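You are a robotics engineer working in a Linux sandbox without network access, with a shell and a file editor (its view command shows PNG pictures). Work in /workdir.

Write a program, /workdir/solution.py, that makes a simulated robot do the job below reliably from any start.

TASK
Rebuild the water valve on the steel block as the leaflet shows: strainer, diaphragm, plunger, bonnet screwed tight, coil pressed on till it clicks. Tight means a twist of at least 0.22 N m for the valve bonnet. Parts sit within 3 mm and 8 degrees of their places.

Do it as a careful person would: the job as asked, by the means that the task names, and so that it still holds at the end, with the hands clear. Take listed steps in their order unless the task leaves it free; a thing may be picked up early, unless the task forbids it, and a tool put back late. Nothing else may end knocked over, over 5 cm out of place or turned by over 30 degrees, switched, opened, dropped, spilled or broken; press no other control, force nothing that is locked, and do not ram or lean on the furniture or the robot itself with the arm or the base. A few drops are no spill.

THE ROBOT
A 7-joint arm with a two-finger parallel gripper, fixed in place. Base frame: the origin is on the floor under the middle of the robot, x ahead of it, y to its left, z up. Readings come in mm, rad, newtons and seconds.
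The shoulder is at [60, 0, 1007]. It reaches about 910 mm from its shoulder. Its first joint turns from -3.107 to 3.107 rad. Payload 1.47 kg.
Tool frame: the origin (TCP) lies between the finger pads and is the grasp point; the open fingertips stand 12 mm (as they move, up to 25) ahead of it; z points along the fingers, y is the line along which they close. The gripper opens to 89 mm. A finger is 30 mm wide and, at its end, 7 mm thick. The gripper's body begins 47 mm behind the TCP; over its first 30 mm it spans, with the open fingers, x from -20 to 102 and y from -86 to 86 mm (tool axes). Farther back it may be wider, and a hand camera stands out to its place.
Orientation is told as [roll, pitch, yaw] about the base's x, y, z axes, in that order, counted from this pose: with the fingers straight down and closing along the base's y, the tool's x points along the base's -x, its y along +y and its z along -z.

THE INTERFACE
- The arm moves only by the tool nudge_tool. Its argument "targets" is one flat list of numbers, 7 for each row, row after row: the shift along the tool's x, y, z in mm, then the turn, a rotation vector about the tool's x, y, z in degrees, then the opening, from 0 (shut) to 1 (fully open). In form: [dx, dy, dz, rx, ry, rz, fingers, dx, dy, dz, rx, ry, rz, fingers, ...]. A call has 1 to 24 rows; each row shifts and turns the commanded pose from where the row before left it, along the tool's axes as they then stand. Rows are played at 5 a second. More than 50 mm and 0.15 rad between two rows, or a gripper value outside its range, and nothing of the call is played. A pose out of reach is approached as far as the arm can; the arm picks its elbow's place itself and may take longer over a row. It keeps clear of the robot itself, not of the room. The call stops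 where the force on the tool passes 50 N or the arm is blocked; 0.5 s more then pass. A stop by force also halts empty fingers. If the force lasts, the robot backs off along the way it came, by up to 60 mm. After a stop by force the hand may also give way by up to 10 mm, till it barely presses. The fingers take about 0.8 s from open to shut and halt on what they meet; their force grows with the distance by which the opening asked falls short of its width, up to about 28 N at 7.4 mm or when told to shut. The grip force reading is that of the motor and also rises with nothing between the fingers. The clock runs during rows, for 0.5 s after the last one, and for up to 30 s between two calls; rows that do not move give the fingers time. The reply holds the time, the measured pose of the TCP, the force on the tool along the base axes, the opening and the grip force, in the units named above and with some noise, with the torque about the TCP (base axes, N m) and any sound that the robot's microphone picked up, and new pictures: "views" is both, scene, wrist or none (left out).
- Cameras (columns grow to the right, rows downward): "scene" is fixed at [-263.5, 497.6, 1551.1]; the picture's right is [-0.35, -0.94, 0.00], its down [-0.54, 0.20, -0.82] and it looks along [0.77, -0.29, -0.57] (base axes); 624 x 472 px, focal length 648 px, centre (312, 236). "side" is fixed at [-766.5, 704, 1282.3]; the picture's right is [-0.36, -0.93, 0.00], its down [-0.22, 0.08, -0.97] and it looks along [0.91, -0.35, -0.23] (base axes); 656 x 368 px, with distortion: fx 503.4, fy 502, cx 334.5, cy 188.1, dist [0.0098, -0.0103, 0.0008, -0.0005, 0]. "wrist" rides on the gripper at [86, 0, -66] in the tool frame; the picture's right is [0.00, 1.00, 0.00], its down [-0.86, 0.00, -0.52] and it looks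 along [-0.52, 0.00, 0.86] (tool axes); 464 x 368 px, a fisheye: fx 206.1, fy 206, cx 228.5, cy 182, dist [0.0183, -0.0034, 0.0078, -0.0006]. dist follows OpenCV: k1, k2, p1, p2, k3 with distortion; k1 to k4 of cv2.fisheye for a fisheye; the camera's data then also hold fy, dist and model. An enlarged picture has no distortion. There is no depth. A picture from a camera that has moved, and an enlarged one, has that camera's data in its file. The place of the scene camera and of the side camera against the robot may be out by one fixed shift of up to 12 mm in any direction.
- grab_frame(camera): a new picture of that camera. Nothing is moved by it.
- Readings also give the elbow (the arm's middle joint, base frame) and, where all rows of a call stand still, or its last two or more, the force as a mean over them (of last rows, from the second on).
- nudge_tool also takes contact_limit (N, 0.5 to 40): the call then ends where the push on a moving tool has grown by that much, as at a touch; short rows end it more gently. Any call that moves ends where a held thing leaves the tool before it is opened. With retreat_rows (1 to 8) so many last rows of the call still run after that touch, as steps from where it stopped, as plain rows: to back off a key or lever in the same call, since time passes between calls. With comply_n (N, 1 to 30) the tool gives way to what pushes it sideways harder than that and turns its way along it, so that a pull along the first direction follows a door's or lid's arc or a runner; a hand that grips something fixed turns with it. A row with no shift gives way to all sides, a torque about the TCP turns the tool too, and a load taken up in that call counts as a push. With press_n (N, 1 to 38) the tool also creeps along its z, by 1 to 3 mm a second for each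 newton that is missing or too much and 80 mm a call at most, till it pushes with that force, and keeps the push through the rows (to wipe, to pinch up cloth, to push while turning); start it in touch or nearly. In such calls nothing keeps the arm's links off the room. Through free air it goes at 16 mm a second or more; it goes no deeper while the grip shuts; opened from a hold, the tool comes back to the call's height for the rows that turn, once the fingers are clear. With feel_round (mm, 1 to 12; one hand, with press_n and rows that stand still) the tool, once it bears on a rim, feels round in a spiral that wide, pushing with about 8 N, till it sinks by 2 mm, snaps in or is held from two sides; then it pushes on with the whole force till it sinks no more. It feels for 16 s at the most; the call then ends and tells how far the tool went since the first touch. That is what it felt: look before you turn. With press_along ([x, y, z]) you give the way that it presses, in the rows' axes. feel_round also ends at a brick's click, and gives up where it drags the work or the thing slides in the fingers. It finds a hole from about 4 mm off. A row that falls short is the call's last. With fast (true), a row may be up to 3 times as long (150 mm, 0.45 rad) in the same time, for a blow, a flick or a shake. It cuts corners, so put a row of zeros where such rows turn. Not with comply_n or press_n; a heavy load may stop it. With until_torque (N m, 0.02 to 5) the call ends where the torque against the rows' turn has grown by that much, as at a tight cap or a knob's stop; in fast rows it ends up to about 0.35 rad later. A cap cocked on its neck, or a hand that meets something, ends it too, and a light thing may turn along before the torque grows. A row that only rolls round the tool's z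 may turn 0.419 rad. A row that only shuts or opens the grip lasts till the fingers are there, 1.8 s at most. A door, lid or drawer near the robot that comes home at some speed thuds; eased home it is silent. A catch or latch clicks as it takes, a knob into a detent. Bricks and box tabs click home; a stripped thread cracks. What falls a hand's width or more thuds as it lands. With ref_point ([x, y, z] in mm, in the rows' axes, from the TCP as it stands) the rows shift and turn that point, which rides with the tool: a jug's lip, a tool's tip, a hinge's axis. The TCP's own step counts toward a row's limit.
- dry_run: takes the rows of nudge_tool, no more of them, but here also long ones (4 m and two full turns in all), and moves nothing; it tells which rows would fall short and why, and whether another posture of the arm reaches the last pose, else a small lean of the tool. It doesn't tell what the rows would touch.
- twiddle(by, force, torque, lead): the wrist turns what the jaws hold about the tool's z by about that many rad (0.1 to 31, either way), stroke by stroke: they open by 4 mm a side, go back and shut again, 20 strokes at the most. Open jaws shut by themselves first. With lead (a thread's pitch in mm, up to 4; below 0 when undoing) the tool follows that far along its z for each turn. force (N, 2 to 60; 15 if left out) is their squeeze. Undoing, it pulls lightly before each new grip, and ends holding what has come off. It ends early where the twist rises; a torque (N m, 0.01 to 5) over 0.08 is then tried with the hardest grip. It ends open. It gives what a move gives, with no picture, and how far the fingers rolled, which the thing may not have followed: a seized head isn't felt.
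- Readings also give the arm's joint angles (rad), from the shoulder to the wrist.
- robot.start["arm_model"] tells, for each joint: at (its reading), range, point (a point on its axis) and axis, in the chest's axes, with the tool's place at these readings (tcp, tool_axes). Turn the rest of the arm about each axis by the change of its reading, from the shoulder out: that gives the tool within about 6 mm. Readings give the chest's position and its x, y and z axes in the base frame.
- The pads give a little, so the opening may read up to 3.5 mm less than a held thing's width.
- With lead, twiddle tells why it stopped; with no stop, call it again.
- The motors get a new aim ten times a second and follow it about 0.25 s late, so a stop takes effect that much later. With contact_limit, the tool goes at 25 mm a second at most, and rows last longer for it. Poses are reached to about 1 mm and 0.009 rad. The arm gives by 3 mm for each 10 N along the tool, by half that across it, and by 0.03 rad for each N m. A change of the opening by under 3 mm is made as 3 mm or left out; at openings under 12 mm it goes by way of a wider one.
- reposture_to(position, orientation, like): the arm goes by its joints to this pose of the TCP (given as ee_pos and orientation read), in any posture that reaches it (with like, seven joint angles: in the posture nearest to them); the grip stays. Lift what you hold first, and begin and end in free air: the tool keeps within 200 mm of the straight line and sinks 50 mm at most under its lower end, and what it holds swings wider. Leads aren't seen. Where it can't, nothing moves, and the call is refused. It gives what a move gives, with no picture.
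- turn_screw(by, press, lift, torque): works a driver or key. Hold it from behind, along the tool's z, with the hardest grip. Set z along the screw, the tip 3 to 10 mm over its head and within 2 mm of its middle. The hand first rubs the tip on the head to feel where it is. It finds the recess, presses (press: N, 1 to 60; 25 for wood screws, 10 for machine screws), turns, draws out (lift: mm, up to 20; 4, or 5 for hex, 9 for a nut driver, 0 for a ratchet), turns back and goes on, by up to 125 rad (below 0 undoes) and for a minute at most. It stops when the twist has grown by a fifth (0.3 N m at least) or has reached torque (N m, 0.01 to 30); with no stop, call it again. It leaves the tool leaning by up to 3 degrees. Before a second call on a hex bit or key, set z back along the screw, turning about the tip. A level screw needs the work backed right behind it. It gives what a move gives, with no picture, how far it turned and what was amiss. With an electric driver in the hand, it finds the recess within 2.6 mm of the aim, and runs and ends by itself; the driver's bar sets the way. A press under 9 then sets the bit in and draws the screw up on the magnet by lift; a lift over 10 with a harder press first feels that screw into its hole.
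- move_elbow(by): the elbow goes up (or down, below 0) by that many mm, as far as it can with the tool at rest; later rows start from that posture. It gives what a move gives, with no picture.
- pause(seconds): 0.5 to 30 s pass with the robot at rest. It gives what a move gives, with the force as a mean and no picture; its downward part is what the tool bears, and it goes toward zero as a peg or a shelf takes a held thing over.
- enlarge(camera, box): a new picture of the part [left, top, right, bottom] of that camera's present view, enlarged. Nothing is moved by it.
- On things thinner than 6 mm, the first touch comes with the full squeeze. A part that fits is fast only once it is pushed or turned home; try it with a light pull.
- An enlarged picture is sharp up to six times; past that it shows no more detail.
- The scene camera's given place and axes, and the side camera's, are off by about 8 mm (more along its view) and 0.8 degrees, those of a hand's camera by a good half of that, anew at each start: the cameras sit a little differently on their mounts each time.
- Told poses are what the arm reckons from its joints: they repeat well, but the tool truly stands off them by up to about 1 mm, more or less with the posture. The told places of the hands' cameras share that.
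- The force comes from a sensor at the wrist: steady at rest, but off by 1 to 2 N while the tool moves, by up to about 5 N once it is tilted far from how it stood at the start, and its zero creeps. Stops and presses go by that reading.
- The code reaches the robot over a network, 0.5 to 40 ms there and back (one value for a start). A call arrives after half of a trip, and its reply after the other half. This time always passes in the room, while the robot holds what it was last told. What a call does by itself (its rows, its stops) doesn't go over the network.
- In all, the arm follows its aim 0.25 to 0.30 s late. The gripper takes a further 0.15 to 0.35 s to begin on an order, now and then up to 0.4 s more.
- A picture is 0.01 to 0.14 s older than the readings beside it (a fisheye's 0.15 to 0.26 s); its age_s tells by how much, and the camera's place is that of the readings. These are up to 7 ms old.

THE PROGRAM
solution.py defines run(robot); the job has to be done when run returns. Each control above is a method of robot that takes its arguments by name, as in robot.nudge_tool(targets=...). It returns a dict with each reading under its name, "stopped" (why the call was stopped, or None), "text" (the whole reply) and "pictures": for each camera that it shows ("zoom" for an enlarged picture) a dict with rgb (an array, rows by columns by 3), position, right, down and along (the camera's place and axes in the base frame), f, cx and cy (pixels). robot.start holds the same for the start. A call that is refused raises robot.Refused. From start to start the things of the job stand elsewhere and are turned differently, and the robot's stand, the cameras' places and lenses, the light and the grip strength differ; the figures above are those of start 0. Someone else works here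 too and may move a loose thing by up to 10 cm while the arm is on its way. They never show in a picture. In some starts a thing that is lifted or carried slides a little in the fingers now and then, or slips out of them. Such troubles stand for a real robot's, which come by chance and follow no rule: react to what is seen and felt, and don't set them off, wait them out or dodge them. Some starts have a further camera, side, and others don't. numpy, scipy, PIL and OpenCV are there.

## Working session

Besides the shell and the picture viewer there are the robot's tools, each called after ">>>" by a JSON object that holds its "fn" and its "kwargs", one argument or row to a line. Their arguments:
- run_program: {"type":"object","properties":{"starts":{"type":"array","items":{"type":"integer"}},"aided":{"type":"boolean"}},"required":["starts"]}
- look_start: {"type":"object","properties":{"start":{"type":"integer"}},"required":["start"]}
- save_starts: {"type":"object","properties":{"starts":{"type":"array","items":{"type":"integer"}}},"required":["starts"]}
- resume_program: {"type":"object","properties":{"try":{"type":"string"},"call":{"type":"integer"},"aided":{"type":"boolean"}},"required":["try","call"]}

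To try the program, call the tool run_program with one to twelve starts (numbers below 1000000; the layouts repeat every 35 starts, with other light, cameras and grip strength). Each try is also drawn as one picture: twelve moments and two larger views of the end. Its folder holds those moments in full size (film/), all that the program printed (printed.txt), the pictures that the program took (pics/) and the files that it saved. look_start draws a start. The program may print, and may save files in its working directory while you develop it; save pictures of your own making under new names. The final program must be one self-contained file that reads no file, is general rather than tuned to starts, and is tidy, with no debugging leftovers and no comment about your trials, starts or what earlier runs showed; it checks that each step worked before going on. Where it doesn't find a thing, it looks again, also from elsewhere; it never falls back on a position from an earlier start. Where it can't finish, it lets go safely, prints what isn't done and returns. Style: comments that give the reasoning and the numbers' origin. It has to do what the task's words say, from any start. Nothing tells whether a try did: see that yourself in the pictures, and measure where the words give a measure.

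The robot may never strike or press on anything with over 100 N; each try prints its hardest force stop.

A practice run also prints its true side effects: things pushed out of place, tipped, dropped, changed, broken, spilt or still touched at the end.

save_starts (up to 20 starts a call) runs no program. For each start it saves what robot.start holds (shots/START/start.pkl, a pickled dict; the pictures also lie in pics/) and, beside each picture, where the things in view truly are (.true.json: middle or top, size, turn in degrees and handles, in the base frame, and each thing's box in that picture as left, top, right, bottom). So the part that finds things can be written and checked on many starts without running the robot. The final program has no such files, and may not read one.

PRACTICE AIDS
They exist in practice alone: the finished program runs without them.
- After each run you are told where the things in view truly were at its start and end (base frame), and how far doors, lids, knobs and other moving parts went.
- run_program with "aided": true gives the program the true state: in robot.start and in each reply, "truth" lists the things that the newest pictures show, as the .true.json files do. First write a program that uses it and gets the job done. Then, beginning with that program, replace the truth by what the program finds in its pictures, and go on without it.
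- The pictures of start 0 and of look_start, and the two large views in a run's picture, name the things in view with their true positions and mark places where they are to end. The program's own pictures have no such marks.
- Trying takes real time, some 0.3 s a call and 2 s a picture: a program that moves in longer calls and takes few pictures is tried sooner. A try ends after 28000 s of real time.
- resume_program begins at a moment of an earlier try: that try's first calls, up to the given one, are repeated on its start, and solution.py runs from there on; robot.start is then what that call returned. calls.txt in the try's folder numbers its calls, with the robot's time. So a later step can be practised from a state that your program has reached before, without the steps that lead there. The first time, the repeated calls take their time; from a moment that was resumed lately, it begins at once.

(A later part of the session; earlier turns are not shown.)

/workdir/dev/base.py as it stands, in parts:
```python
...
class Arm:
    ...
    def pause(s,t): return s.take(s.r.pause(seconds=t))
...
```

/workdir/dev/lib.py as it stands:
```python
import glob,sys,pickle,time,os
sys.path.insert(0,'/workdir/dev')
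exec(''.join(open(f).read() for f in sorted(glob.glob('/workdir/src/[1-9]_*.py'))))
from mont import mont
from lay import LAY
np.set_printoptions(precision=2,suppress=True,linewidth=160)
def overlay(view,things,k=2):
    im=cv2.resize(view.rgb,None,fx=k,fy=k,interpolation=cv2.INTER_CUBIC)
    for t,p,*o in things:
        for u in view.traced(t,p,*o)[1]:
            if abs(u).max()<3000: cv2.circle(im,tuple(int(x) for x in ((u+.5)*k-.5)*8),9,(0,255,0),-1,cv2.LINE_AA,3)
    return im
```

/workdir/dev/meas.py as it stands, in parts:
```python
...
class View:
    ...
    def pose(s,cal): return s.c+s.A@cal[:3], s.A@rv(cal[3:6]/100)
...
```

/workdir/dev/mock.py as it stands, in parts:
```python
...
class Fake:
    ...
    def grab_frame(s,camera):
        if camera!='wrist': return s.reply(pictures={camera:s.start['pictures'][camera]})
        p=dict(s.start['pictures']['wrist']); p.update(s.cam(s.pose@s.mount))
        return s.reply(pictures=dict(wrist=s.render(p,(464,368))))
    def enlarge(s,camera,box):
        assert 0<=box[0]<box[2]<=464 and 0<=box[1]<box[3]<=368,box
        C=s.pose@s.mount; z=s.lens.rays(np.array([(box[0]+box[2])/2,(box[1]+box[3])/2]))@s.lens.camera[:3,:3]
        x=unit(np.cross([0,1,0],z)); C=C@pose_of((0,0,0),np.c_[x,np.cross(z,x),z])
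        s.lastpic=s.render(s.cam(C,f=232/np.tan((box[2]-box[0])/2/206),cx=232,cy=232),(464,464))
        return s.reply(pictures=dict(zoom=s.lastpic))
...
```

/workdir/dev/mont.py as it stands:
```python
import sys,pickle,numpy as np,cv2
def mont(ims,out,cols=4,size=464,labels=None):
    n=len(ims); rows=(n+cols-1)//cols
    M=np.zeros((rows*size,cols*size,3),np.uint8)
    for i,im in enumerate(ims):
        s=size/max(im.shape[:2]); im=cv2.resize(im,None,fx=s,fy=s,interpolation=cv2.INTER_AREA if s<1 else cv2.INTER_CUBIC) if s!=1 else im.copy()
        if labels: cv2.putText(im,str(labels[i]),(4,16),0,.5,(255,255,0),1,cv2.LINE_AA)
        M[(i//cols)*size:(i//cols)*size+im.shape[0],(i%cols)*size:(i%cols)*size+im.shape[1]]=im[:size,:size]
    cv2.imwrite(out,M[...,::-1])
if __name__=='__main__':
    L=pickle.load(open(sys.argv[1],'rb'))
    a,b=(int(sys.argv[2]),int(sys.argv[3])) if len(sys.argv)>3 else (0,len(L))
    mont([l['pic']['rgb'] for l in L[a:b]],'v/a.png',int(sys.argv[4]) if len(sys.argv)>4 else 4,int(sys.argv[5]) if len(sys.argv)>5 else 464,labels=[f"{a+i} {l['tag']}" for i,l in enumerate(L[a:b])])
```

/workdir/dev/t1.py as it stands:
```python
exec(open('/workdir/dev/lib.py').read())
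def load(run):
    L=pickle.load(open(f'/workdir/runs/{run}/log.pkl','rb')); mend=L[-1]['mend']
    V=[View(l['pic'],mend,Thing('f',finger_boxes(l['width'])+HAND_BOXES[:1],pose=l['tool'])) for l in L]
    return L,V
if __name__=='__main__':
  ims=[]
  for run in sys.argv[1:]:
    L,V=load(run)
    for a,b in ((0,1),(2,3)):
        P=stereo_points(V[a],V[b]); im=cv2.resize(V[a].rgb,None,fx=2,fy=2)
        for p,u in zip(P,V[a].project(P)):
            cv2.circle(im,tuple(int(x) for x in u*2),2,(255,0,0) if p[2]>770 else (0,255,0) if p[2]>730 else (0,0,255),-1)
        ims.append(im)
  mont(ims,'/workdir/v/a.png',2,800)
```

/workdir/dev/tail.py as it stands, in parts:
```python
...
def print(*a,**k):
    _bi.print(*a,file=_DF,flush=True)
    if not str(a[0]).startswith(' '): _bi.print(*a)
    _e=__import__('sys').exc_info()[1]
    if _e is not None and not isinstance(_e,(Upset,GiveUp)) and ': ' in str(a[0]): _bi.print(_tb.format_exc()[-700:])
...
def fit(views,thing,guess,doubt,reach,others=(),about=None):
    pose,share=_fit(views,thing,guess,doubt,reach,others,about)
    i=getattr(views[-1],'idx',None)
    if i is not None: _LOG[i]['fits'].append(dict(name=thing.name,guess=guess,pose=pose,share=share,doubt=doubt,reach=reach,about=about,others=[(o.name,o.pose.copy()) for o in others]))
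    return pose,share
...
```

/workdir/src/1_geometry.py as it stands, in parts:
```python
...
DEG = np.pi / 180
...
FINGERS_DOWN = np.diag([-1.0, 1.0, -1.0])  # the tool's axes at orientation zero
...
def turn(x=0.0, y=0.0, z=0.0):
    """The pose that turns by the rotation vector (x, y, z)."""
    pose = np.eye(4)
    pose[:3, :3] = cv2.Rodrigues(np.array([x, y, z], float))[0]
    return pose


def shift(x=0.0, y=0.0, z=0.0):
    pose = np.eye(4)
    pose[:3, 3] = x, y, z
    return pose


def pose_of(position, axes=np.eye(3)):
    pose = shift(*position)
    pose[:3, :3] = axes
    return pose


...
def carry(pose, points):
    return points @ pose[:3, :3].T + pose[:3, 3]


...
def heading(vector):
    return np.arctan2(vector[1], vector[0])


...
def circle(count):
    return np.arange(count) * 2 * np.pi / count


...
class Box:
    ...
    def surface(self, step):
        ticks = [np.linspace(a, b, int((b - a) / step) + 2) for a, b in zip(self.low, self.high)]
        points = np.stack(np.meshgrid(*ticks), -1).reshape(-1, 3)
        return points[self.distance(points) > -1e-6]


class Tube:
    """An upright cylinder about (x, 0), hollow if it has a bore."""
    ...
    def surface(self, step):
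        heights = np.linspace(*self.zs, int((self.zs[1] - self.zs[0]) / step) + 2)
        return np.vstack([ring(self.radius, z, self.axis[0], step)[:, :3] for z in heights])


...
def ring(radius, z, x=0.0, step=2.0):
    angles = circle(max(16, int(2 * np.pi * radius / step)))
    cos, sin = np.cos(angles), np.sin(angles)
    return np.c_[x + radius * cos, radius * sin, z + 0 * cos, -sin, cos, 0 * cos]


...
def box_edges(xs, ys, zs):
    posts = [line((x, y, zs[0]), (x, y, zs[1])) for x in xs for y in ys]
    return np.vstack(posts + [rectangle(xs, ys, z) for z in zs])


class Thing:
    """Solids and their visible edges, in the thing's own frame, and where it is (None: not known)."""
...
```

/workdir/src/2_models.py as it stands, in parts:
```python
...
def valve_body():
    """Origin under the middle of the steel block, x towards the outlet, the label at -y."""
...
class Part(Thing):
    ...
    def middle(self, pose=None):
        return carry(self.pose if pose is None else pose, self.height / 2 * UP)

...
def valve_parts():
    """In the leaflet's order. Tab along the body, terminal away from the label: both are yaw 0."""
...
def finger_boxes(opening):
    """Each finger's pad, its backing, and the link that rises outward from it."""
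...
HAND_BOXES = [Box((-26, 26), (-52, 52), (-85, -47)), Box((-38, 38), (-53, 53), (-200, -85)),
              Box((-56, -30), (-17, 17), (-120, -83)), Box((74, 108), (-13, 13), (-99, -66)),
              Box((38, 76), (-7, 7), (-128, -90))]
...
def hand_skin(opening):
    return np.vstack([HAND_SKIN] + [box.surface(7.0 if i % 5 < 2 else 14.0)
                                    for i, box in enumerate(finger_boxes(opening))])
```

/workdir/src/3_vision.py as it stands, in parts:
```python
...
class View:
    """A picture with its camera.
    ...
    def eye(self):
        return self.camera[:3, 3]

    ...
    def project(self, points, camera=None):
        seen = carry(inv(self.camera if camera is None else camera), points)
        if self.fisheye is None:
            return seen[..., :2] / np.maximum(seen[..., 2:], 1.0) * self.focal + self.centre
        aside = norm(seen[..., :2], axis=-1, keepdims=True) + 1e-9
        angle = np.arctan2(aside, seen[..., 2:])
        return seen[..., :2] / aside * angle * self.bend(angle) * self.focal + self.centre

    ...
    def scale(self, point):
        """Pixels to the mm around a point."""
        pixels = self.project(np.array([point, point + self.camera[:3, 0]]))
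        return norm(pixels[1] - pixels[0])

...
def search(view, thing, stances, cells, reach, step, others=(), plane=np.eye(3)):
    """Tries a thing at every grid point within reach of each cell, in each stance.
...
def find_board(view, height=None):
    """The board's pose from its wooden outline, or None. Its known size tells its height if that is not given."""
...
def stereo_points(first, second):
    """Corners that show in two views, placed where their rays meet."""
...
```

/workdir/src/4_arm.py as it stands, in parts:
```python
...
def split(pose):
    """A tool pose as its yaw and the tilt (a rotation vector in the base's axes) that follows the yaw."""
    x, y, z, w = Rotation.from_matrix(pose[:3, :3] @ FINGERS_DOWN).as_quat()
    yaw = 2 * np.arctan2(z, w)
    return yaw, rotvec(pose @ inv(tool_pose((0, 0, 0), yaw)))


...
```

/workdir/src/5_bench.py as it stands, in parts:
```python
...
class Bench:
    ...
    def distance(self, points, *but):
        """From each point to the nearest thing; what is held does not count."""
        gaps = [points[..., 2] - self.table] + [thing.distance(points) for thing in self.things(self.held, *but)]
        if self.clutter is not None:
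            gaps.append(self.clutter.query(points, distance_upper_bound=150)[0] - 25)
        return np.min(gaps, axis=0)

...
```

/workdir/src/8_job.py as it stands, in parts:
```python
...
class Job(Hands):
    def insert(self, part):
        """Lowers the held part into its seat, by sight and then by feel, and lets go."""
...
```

View /workdir/v/a.png

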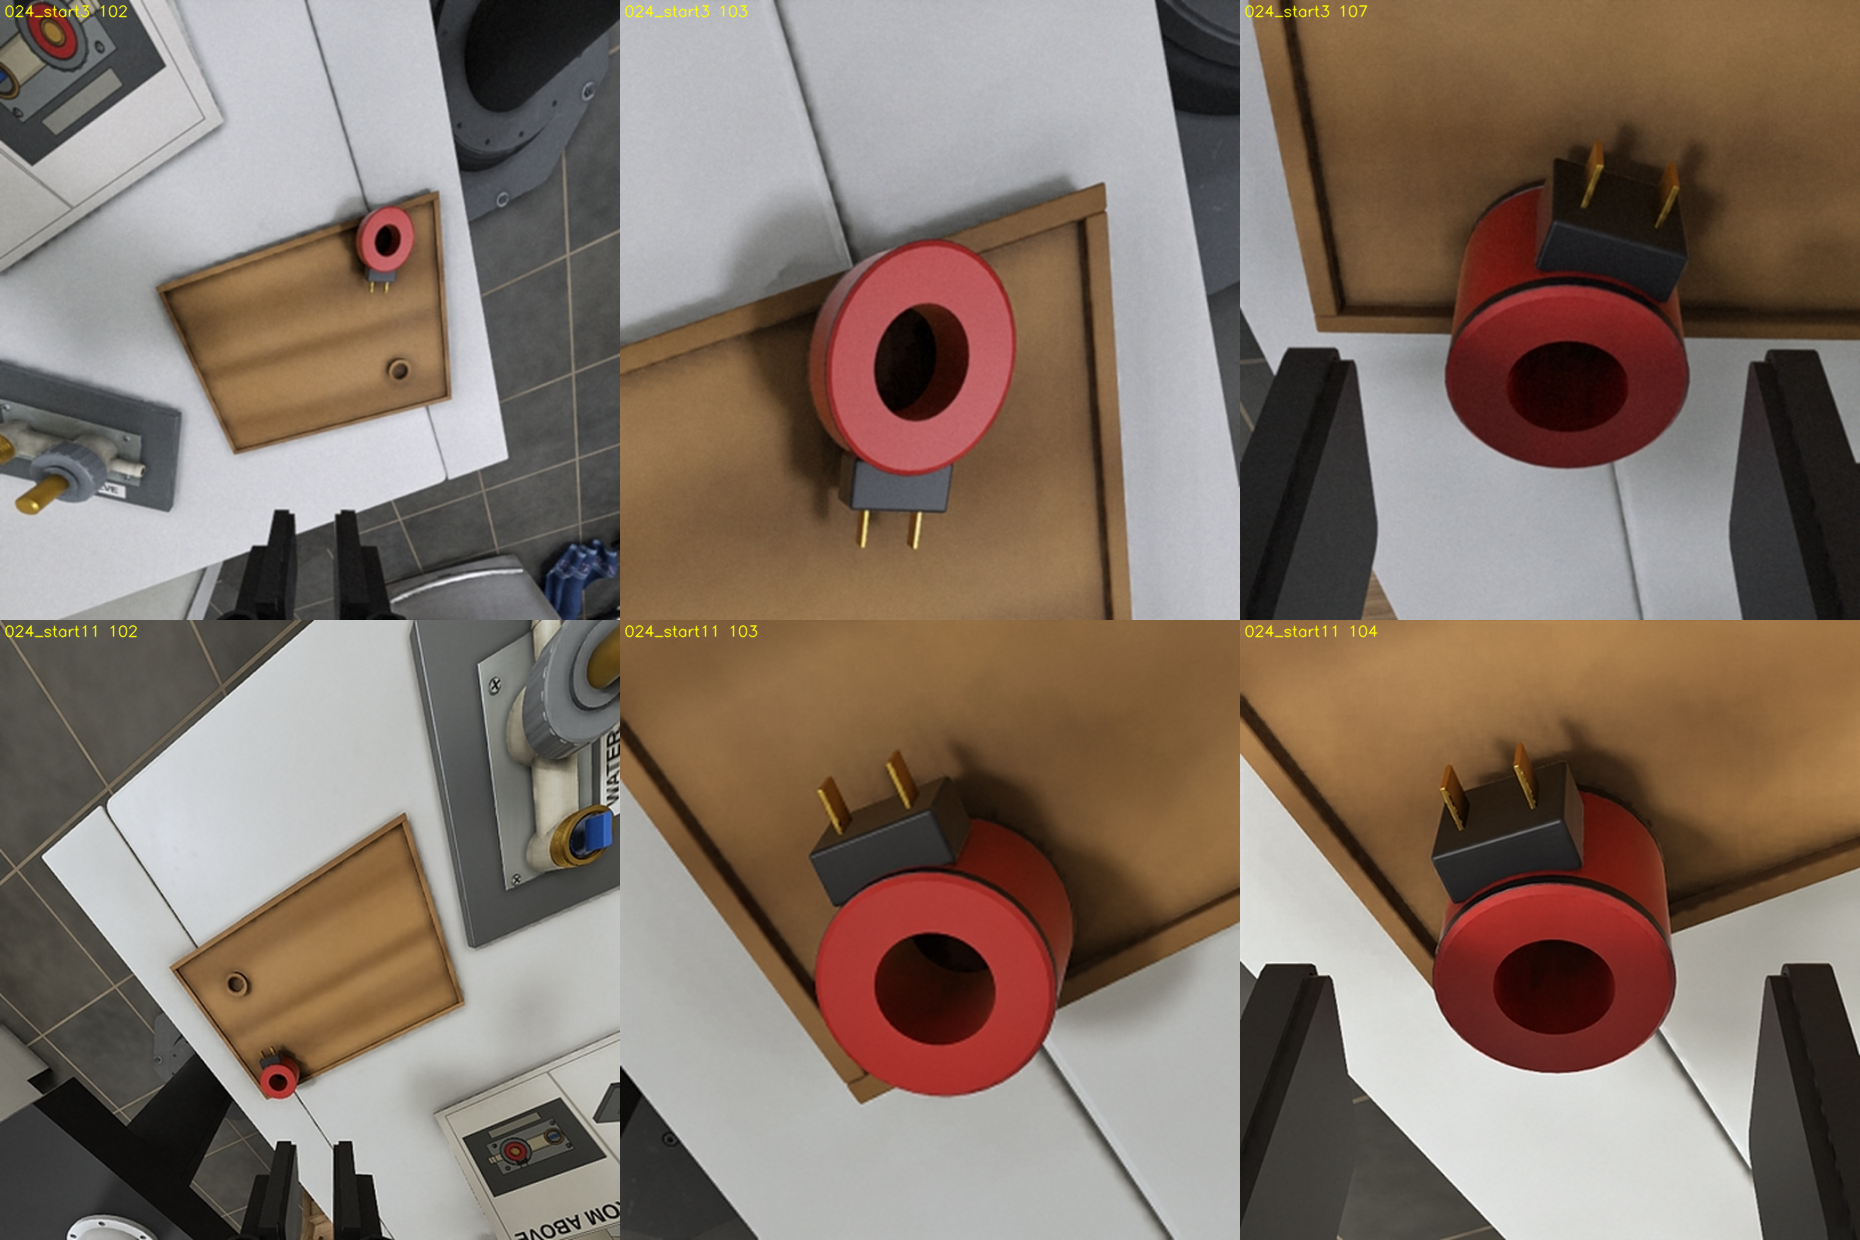

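```bash
cd /workdir/dev; cat > t14.py <<'P'
from t1 import *
ims=[];lab=[]
B=valve_body()
for run,a in (('024_start11',0),('024_start11',2),('024_start12',0),('024_start12',2)):
    L,V=load(run)
    for v in V: v.mend=np.eye(4)
    P=stereo_points(V[a],V[a+1]); im=cv2.resize(V[a].rgb,None,fx=2,fy=2)
    for p,u in zip(P,V[a].project(P)):
        cv2.circle(im,tuple(int(x) for x in u*2),3,(255,0,255) if p[2]>820 else (255,0,0) if p[2]>762 else (0,255,0) if p[2]>720 else (0,0,255),-1)
    b=find_board(V[a]); print(run,a,None if b is None else b[:3,3], np.percentile(P[(P[:,2]>700)&(P[:,2]<790),2],[10,25,50,75]), L[a]['tool'][:3,3])
    ims.append(im); lab.append(f'{run} {a}')
for run,i in (('024_start12',4),('024_start12',5)):
    L,V=load(run); V[i].mend=np.eye(4); f=max(L[i]['fits'],key=lambda f:f['share']); ims.append(overlay(V[i],[(B,f['pose'])])); lab.append(f"{i} {f['share']:.2f}"); print(f['pose'][:3,3],heading(f['pose'][:3,0])/DEG)
L,V=load('024_start11')
for i in range(4,11):
    print(i,[(f['pose'][:3,3].round(1),round(heading(f['pose'][:3,0])/DEG,1),round(f['share'],2)) for f in L[i]['fits']],(split(L[i]['tool'])[1]/DEG).round())
mont(ims,'/workdir/v/a.png',3,640,lab)
P
python3 t14.py && echo ok
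```

```text
024_start11 0 [494.96 168.56 741.15] [740.3  749.57 765.23 778.  ] [ 522.5  162.2 1088.1]
024_start11 2 [494.85 191.12 741.7 ] [737.81 748.5  760.07 774.16] [ 509.9  193.3 1088.6]
024_start12 0 [450.74 274.08 732.03] [741.62 751.35 765.3  772.77] [ 463.1  265.8 1070.4]
024_start12 2 [441.8  284.67 732.58] [732.83 742.32 756.92 768.22] [ 444.3  293.2 1069.8]
[658.61 324.1  738.98] -107.68882293463186
[663.11 328.6  726.98] -107.68882293463186
4 [(array([677.6, 241.5, 743.3]), np.float64(85.5), np.float64(0.73)), (array([675.7, 217.4, 743.9]), np.float64(-94.7), np.float64(0.33))] [-0.  0. -0.]
5 [(array([680.9, 235.4, 747.2]), np.float64(85.7), np.float64(0.81))] [-0.  0. -0.]
6 [(array([677.2, 238.4, 749. ]), np.float64(85.7), np.float64(0.87))] [ 10. -26.   0.]
7 [(array([668. , 235.8, 746.1]), np.float64(85.7), np.float64(0.76))] [0. 0. 0.]
8 [(array([667.7, 227.5, 743.6]), np.float64(85.1), np.float64(0.81))] [-17. -22.  -0.]
9 [(array([670.4, 224. , 737.2]), np.float64(84.4), np.float64(0.52))] [  5. -13.  -0.]
10 [(array([676.6, 222.4, 745.9]), np.float64(85.4), np.float64(0.77))] [-0.  0.  0.]
ok
```

View /workdir/v/a.png

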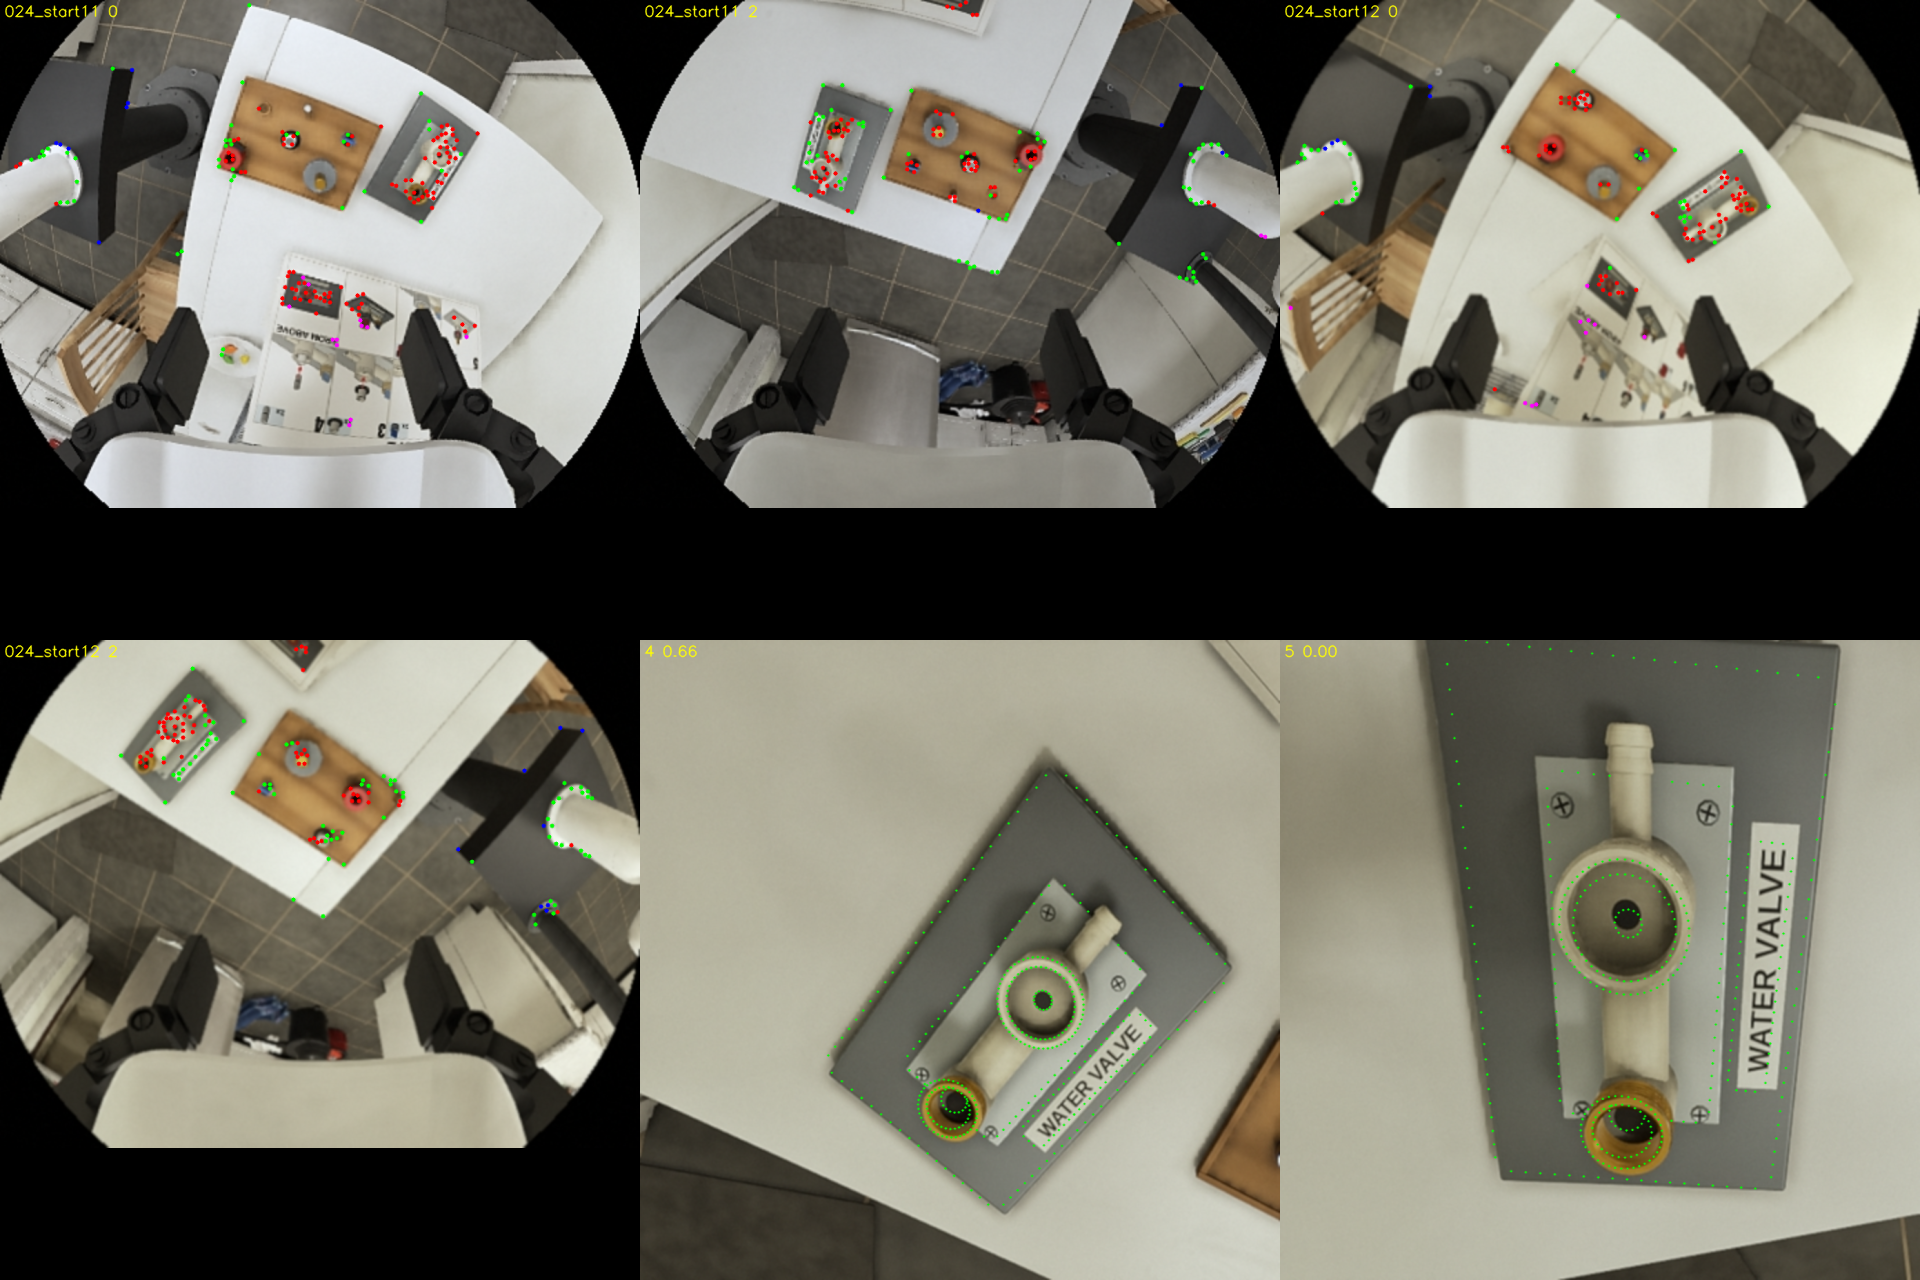

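```bash
cd /workdir/runs; sed -n 17,36p 024_start3/dbg.txt | cut -c1-220; awk '$2>74 && $2<100' 024_start3/calls.txt; grep -B6 -A4 "does not sit right" 024_start3/dbg.txt | cut -c1-220
```

```text
  [48s pic 20 cpu 0.1] measure plunger 0.87 err [-0.87 -0.45 -0.23] y0.0/79.0 t0.7/0
  [48s pic 20 cpu 0.7] hunt plunger err [-0.87 -0.45 -0.23] y0.0/79.0 t0.7/0
  [48s pic 20 cpu 11.9] survey strainer 
  [69s pic 21 cpu 0.3] measure strainer 0.82 err [-0.14 -1.75 -0.39] y-179.2/1.0 t90.3/90
  [75s pic 21 cpu 0.4] take strainer w17.6 tilt 10 q7 -0.77
  [75s pic 22 cpu 0.2] see_in_hand [0.8, 0.83] w17.6 in_hand [-16.86  -0.7   23.06] sl79.9 seat [239.32  55.09  -6.92] err [ 0.34 -0.99 -0.06] y-179.1/1.0 t89.8/90 TH[-2.8  -1.02 20.49]
MOVED [90] bonnet [511.0, 193.0, 781.0] -> [515.0, 200.0, 781.0] t90 tcp [533.3, 259.6, 786.3]
      [90] nudge_tool stopped: stopped in row 17: the force on the tool changed by as much as was ask F=[1.4, 2.3, 2.3] T=[-0.12, 0.27, -0.31]
MOVED [92] bonnet [515.0, 200.0, 781.0] -> [505.0, 181.0, 781.0] t90 tcp [533.3, 259.5, 786.3]
MOVED [94] bonnet [505.0, 181.0, 781.0] -> [499.0, 169.0, 781.0] t90 tcp [515.0, 269.8, 797.6]
  [94s pic 22 cpu 0.6] put_down tilt 62
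  [100s pic 24 cpu 0.2] measure strainer 0.84 err [-0.9  -1.1   0.01] y71.6/-108.0 t1.0/0
  [100s pic 25 cpu 0.1] measure plunger 0.84 err [-1.09 -0.72 -0.23] y0.0/79.0 t0.4/0
  [100s pic 26 cpu 0.1] measure bonnet 0.15 err [11.49 24.17  0.78] y48.5/-116.0 t88.7/90
  [100s pic 27 cpu 0.1] measure bonnet 0.30 err [-9.8  96.11  4.8 ] y-2.9/-116.0 t0.4/90
  [100s pic 28 cpu 0.1] measure bonnet 0.56 err [-0.65 -0.88  0.18] y58.2/-116.0 t89.8/90
  [100s pic 29 cpu 0.1] measure bonnet 0.27 err [-20.     4.84  -1.56] y107.7/-116.0 t92.2/90
  [100s pic 30 cpu 0.1] measure bonnet 0.14 err [143.73 206.33 -14.31] y36.3/-116.0 t112.6/90
  [100s pic 31 cpu 0.1] measure bonnet 0.05 err [70.84 39.7  -5.73] y10.4/-116.0 t111.9/90
  [100s pic 32 cpu 0.1] measure bonnet 0.10 err [-63.27 118.51  -5.34] y105.6/-116.0 t112.3/90
46 74.7 s nudge_tool
47 74.7 s enlarge
48 76.8 s nudge_tool
49 82.2 s nudge_tool
50 82.9 s nudge_tool
51 85.3 s nudge_tool
52 86.5 s nudge_tool
53 90.4 s nudge_tool
54 91.6 s nudge_tool
55 93.8 s nudge_tool
56 95.2 s nudge_tool
      [289] nudge_tool stopped: stopped in row 24: the force on the tool changed by as much as was ask F=[2.1, 1.3, -3.3] T=[-0.03, -0.01, 0.0]
      move: gap [ 0.53  0.06 -2.29] [-0.   -0.06 -0.06] q [ 0.27  0.84  0.12  1.01 -0.1   1.28  2.47] dq [ 0.   -0.   -0.01  0.    0.01  0.   -0.01]
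  [294s pic 70 cpu 0.6] insert bonnet tilt 1 q7 2.47
  [295s pic 71 cpu 0.0] track_body 0.76 [719.85 208.52 749.8 ] y137.3 t0.0
  [299s pic 73 cpu 0.0] track_body 0.77 [720.4 207.6 749.8] y137.3 t0.0
  [299s pic 74 cpu 0.4] seated bonnet False [0.46, 0.47, 0.47] [-0.14  0.7   2.87] y1.0 t0.4 err [-0.65 -2.65  2.68] y138.3/-143.0 t0.4/0
fit the bonnet: the bonnet does not sit right
  [303s pic 74 cpu 0.0] recover 
  [305s pic 75 cpu 0.0] track_body 0.74 [720.36 207.86 749.8 ] y137.5 t0.0
  [312s pic 77 cpu 0.0] track_body 0.82 [721.06 207.72 749.8 ] y137.2 t0.0
  [312s pic 78 cpu 0.4] seated bonnet True [0.53, 0.58, 0.53] [-0.09 -0.13 -1.05] y-4.9 t0.3 err [ 0.6  -1.52 -1.24] y132.3/-143.0 t0.3/0
```

```bash
cd /workdir; cp solution.py dev/sol_dbg_024.py; cat > solution.py <<'P'
import numpy as np
def run(robot):
    s=robot.start; print(s['ee_pos'],s['orientation'],s['width'],s['joint angles'])
    r=robot.grab_frame(camera='wrist')
    r=robot.grab_frame(camera='scene'); p=r['pictures']['scene']
    d=np.array(s['ee_pos'])-p['position']; u=[p['f']*d@p[k]/(d@p['along'])+p[c] for k,c in (('right','cx'),('down','cy'))]
    r=robot.enlarge(camera='scene',box=[int(u[0]-80),int(u[1]-70),int(u[0]+80),int(u[1]+60)])
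    for i in range(4):
        print([(t['name'],t['centre'],t['yaw']) for t in r['truth'] if 'bonnet' in t['name']]); r=robot.pause(seconds=1)
P
```

```text
(no output)
```

>>> {"fn": "resume_program", "kwargs": {
  "try": "024_start3",
  "call": 52,
  "aided": true
}}

```text
start 3: the program ran to its end; ended at 93 s after 7 calls; force stops 0; side effects: wv strainer is still touched; picture: runs/025_start3/film.png
truly, at the start (base frame, mm): water valve body middle [721.0, 209.0, 778.0], turned 137.0 degrees; inlet strainer middle [539.0, 317.0, 759.0], turned 1.0 degrees; valve diaphragm middle [491.0, 273.0, 768.0], turned -25.0 degrees; valve plunger middle [418.0, 237.0, 772.0], turned 79.0 degrees; valve bonnet middle [511.0, 193.0, 781.0], turned -13.0 degrees; solenoid coil middle [430.0, 189.0, 772.0], turned -27.0 degrees; valve parts board middle [488.0, 226.0, 757.0], turned 171.0 degrees
truly, at the end (base frame, mm): water valve body middle [721.0, 209.0, 778.0], turned 137.0 degrees; inlet strainer middle [547.0, 252.0, 793.0], turned -108.0 degrees; valve diaphragm middle [491.0, 273.0, 768.0], turned -25.0 degrees; valve plunger middle [418.0, 237.0, 772.0], turned 79.0 degrees; valve bonnet middle [511.0, 193.0, 781.0], turned -13.0 degrees; solenoid coil middle [430.0, 189.0, 772.0], turned -27.0 degrees; valve parts board middle [488.0, 226.0, 757.0], turned 171.0 degrees; water valve leaflet middle [693.0, -10.0, 883.0], turned 179.0 degrees
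[533.6, 259.6, 806.2] [0.002, 1.082, 2.62] 17.6 [1.183, 0.552, -0.391, 2.107, -1.363, 0.88, 2.519]
[('valve bonnet', [511.0, 193.0, 781.0], -13.0)]
[('valve bonnet', [511.0, 193.0, 781.0], -13.0)]
[('valve bonnet', [511.0, 193.0, 781.0], -13.0)]
[('valve bonnet', [511.0, 193.0, 781.0], -13.0)]
```

```bash
cd /workdir; ls runs/025_start3/pics; python3 - <<'P'
import sys,glob,cv2
sys.path.insert(0,'dev')
from mont import mont
fs=sorted(glob.glob('runs/025_start3/pics/*.png'))[-3:]
mont([cv2.imread(f)[...,::-1] for f in (fs[0],fs[2])],'v/a.png',2,800,fs)
P
```

```text
066_wrist.json
066_wrist.png
067_scene.json
067_scene.png
068_zoom.json
068_zoom.png
```

View /workdir/v/a.png

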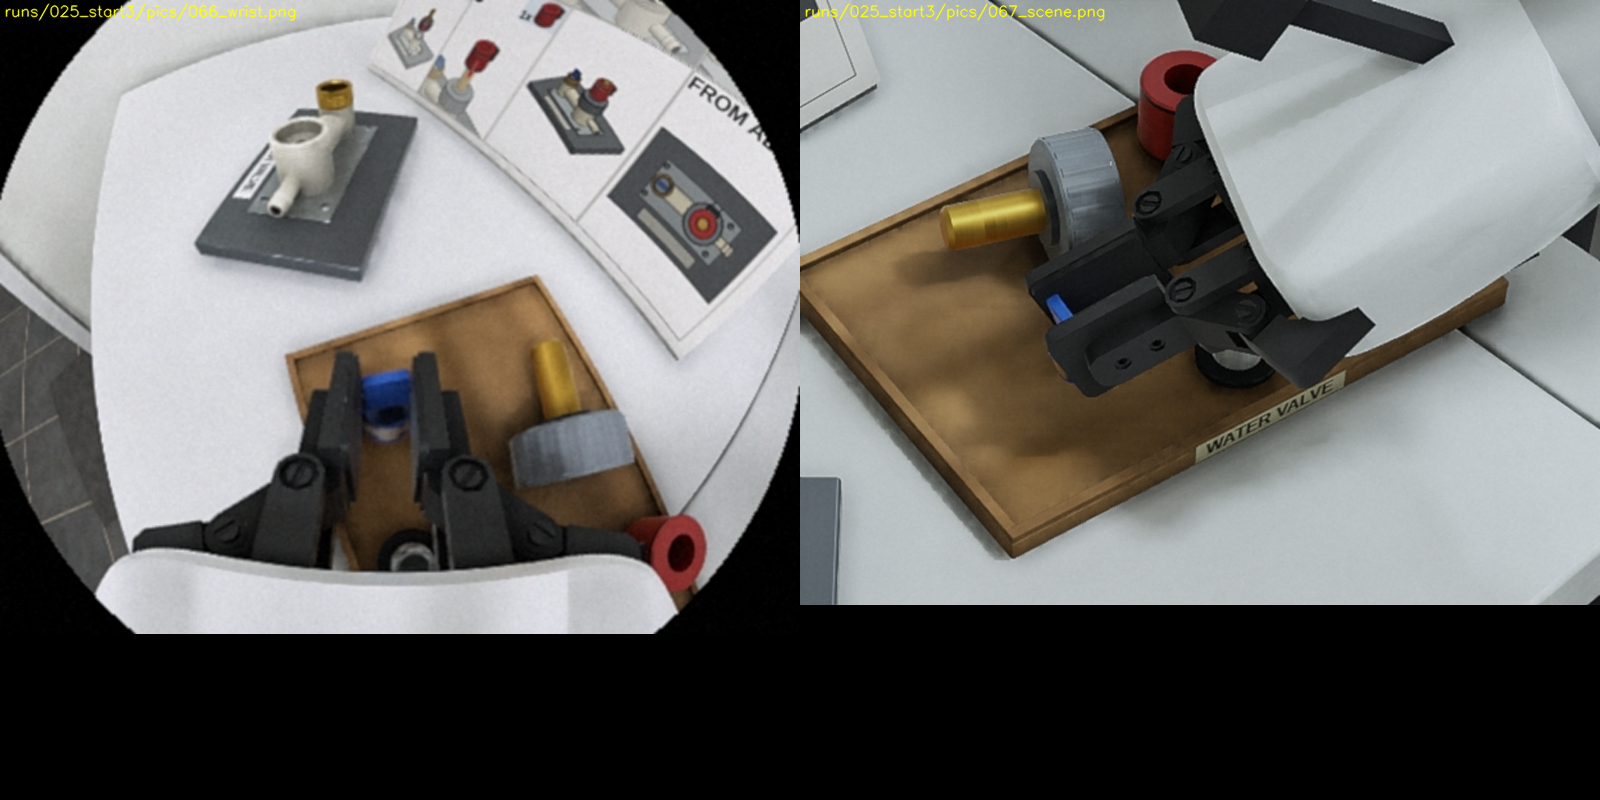

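```bash
cd /workdir/dev; sed -n 6,17p ../runs/024_start3/dbg.txt | cut -c1-150; cat > t15.py <<'P'
from t1 import *
import json
L,V=load('024_start3')
f=[f for l in L[:21] for f in l['fits'] if f['name']=='bonnet']; f=max(f,key=lambda f:f['share']); b=valve_parts()[3]; b.pose=f['pose']; print(b.middle(),b.pose[:3,2],f['share'])
tool=pose_of([533.6,259.6,806.2],Rotation.from_euler('xyz',[0.002,1.082,2.62]).as_matrix()@FINGERS_DOWN)
for dz in (0,-10,-20):
  for w in (17.6,30.6):
    S=np.vstack([x.surface(2.) for x in finger_boxes(w)+HAND_BOXES]); d=b.distance(carry(shift(z=dz)@tool,S)); print(dz,w,d.min().round(1),S[d.argmin()],b.distance(carry(shift(z=dz)@tool,hand_skin(w))).min().round(1))
ims=[]
for n in ('066_wrist','068_zoom'):
    pic=json.load(open(f'../runs/025_start3/pics/{n}.json')); pic['rgb']=cv2.imread(f'../runs/025_start3/pics/{n}.png')[...,::-1].copy()
    v=View(pic,L[-1]['mend'] if 'wrist' in n else np.eye(4))
    bx=finger_boxes(17.6)+HAND_BOXES[:2]
    h=Thing('h',bx,[box_edges(*zip(x.low,x.high)) for x in bx])
    ims.append(overlay(v,[(h,tool),(b,b.pose)],3))
mont(ims,'/workdir/v/a.png',2,950)
P
python3 t15.py && echo ok
```

```text
  [48s pic 13 cpu 0.3] measure coil 0.85 err [-0.65 -0.11 -0.12] y-27.5/-27.0 t0.3/0
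  [48s pic 13 cpu 0.6] hunt coil err [-0.65 -0.11 -0.12] y-27.5/-27.0 t0.3/0
  [48s pic 14 cpu 0.1] measure diaphragm 0.95 err [-0.03 -1.29 -0.2 ] y-2.8/-25.0 t0.4/0
  [48s pic 14 cpu 0.4] hunt diaphragm err [-0.03 -1.29 -0.2 ] y-2.8/-25.0 t0.4/0
  [48s pic 15 cpu 0.2] measure strainer 0.25 err [-1.88 -8.58  4.08] y-98.6/1.0 t0.1/90
  [48s pic 16 cpu 0.3] measure strainer 0.84 err [-0.38 -1.58  0.43] y-177.8/1.0 t87.3/90
  [48s pic 16 cpu 1.6] hunt strainer err [-0.38 -1.58  0.43] y-177.8/1.0 t87.3/90
  [48s pic 17 cpu 0.1] measure bonnet 0.33 err [-23.21  76.42   4.77] y5.8/-13.0 t1.5/90
  [48s pic 18 cpu 0.1] measure bonnet 0.73 err [-0.73 -0.77 -0.05] y70.6/-13.0 t90.2/90
  [48s pic 18 cpu 8.6] hunt bonnet err [-0.73 -0.77 -0.05] y70.6/-13.0 t90.2/90
  [48s pic 19 cpu 0.1] measure plunger 0.53 err [16.2  30.71 -0.16] y-0.0/79.0 t0.2/0
  [48s pic 20 cpu 0.1] measure plunger 0.87 err [-0.87 -0.45 -0.23] y0.0/79.0 t0.7/0
[510.27 192.23 780.95] [ 0.9  -0.45 -0.  ] 0.7279924462296574
0 17.6 19.8 [ -6.   44.8 -23. ] 19.8
0 30.6 16.6 [ -6.    51.3  -23.37] 16.6
-10 17.6 13.6 [ -6.   44.8 -23. ] 13.6
-10 30.6 10.4 [ -6.    51.3  -23.37] 10.4
-20 17.6 9.6 [ -2.57  44.8  -23.  ] 9.7
-20 30.6 6.1 [  0.86  51.3  -23.37] 7.4
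ok
```

View /workdir/v/a.png

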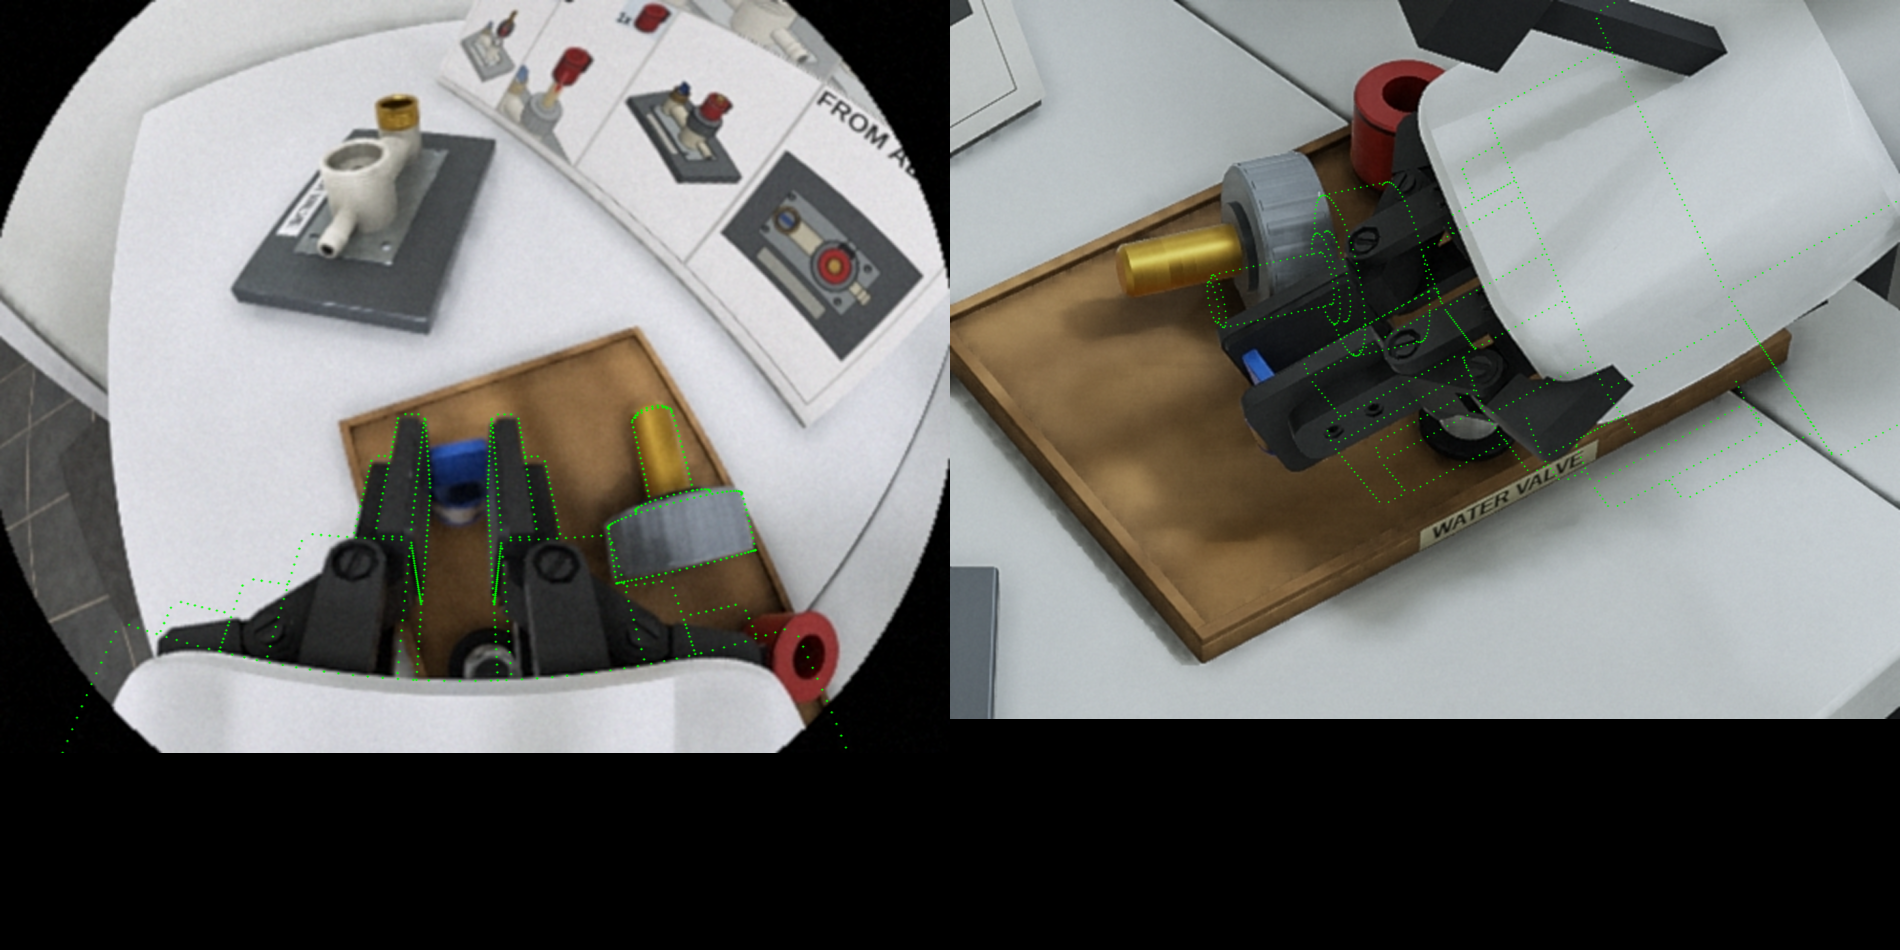

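```bash
cd /workdir/dev; cat > t16.py <<'P'
from t1 import *
ims=[];lab=[]
for n in sorted(LAY):
    T=LAY[n]
    if 'board' in T:
        B=shift(*T['board']['centre'][:2],750)@turn(z=T['board']['yaw']*DEG); print(n,carry(inv(B),np.array(T['plunger']['centre'],float)).round(),end='; ')
print()
S=Thing('s',[Tube(9,(0,7),6)],[ring(9,7,step=1.5),ring(6,7,step=1.5)],[(9,0,7)])
for run in sorted(glob.glob('../runs/024_start*')):
    run=os.path.basename(run); L,V=load(run); B=L[-1]['board']
    i=max(i for i,v in enumerate(V) if v.fisheye is None and v.scale(B[:3,3])<2 and find_board(v,750) is not None and i>10); v=V[i]; B=find_board(v,750)
    g=np.array([[(x,y,14.5) for x in np.arange(-105,105,.5)] for y in np.arange(75,-75,-.5)])
    ims.append(cv2.remap(v.rgb,v.project(carry(B,g)).astype(np.float32),None,cv2.INTER_LINEAR)); lab.append(run)
    r=search(v,S,[np.eye(4)],[carry(B,np.array([x,y,8.])) for x in(-60,60) for y in (-35,35)],15,1)[0]; p,sh=fit([v],S,r[1],[3,3,.1,0,0,0],2); print(run,carry(inv(B),p[:3,3]),round(r[0],2),round(sh,2))
mont(ims,'/workdir/v/a.png',4,420,lab)
P
python3 t16.py && echo ok
```

```text
0 [ 0. 47. 22.]; 1 [85. -8. 22.]; 3 [71.  0. 22.]; 6 [ 60. -34.  22.]; 7 [-33. -32.  22.]; 8 [74. 20. 22.]; 10 [ 50. -17.  22.]; 12 [90. 60. 22.]; 13 [86. 21. 22.]; 14 [ 90. -20.  22.]; 15 [89. 35. 22.]; 16 [ 37. -53.  22.]; 17 [ 85. -55.  22.]; 18 [111.  15.  14.]; 19 [ 43. -42.  22.]; 21 [67. -3. 22.]; 22 [ 61. -34.  22.]; 23 [85. 55. 22.]; 24 [29. 38. 22.]; 25 [ 30. -20.  22.]; 26 [ 88. -60.  22.]; 27 [110.  41.  14.]; 28 [ 83. -38.  22.]; 30 [-33. -37.  22.]; 31 [78. 10. 22.]; 32 [ 54. -54.  22.]; 33 [83. 59. 22.]; 
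024_start1 [ 61.01 -33.43   8.  ] 0.75 0.94
024_start10 [ 60.57 -33.39   8.  ] 0.74 0.94
024_start11 [-60.43  35.46   8.  ] 0.68 0.79
024_start12 [-60.63  33.33   8.  ] 0.72 0.92
024_start13 [ 61.25 -34.03   8.  ] 0.7 0.83
024_start3 [ 59.04 -33.5    8.  ] 0.59 0.63
024_start4 [ 58.51 -28.86   8.  ] 0.57 0.32
024_start9 [-52.6   35.28   8.  ] 0.56 0.25
ok
```

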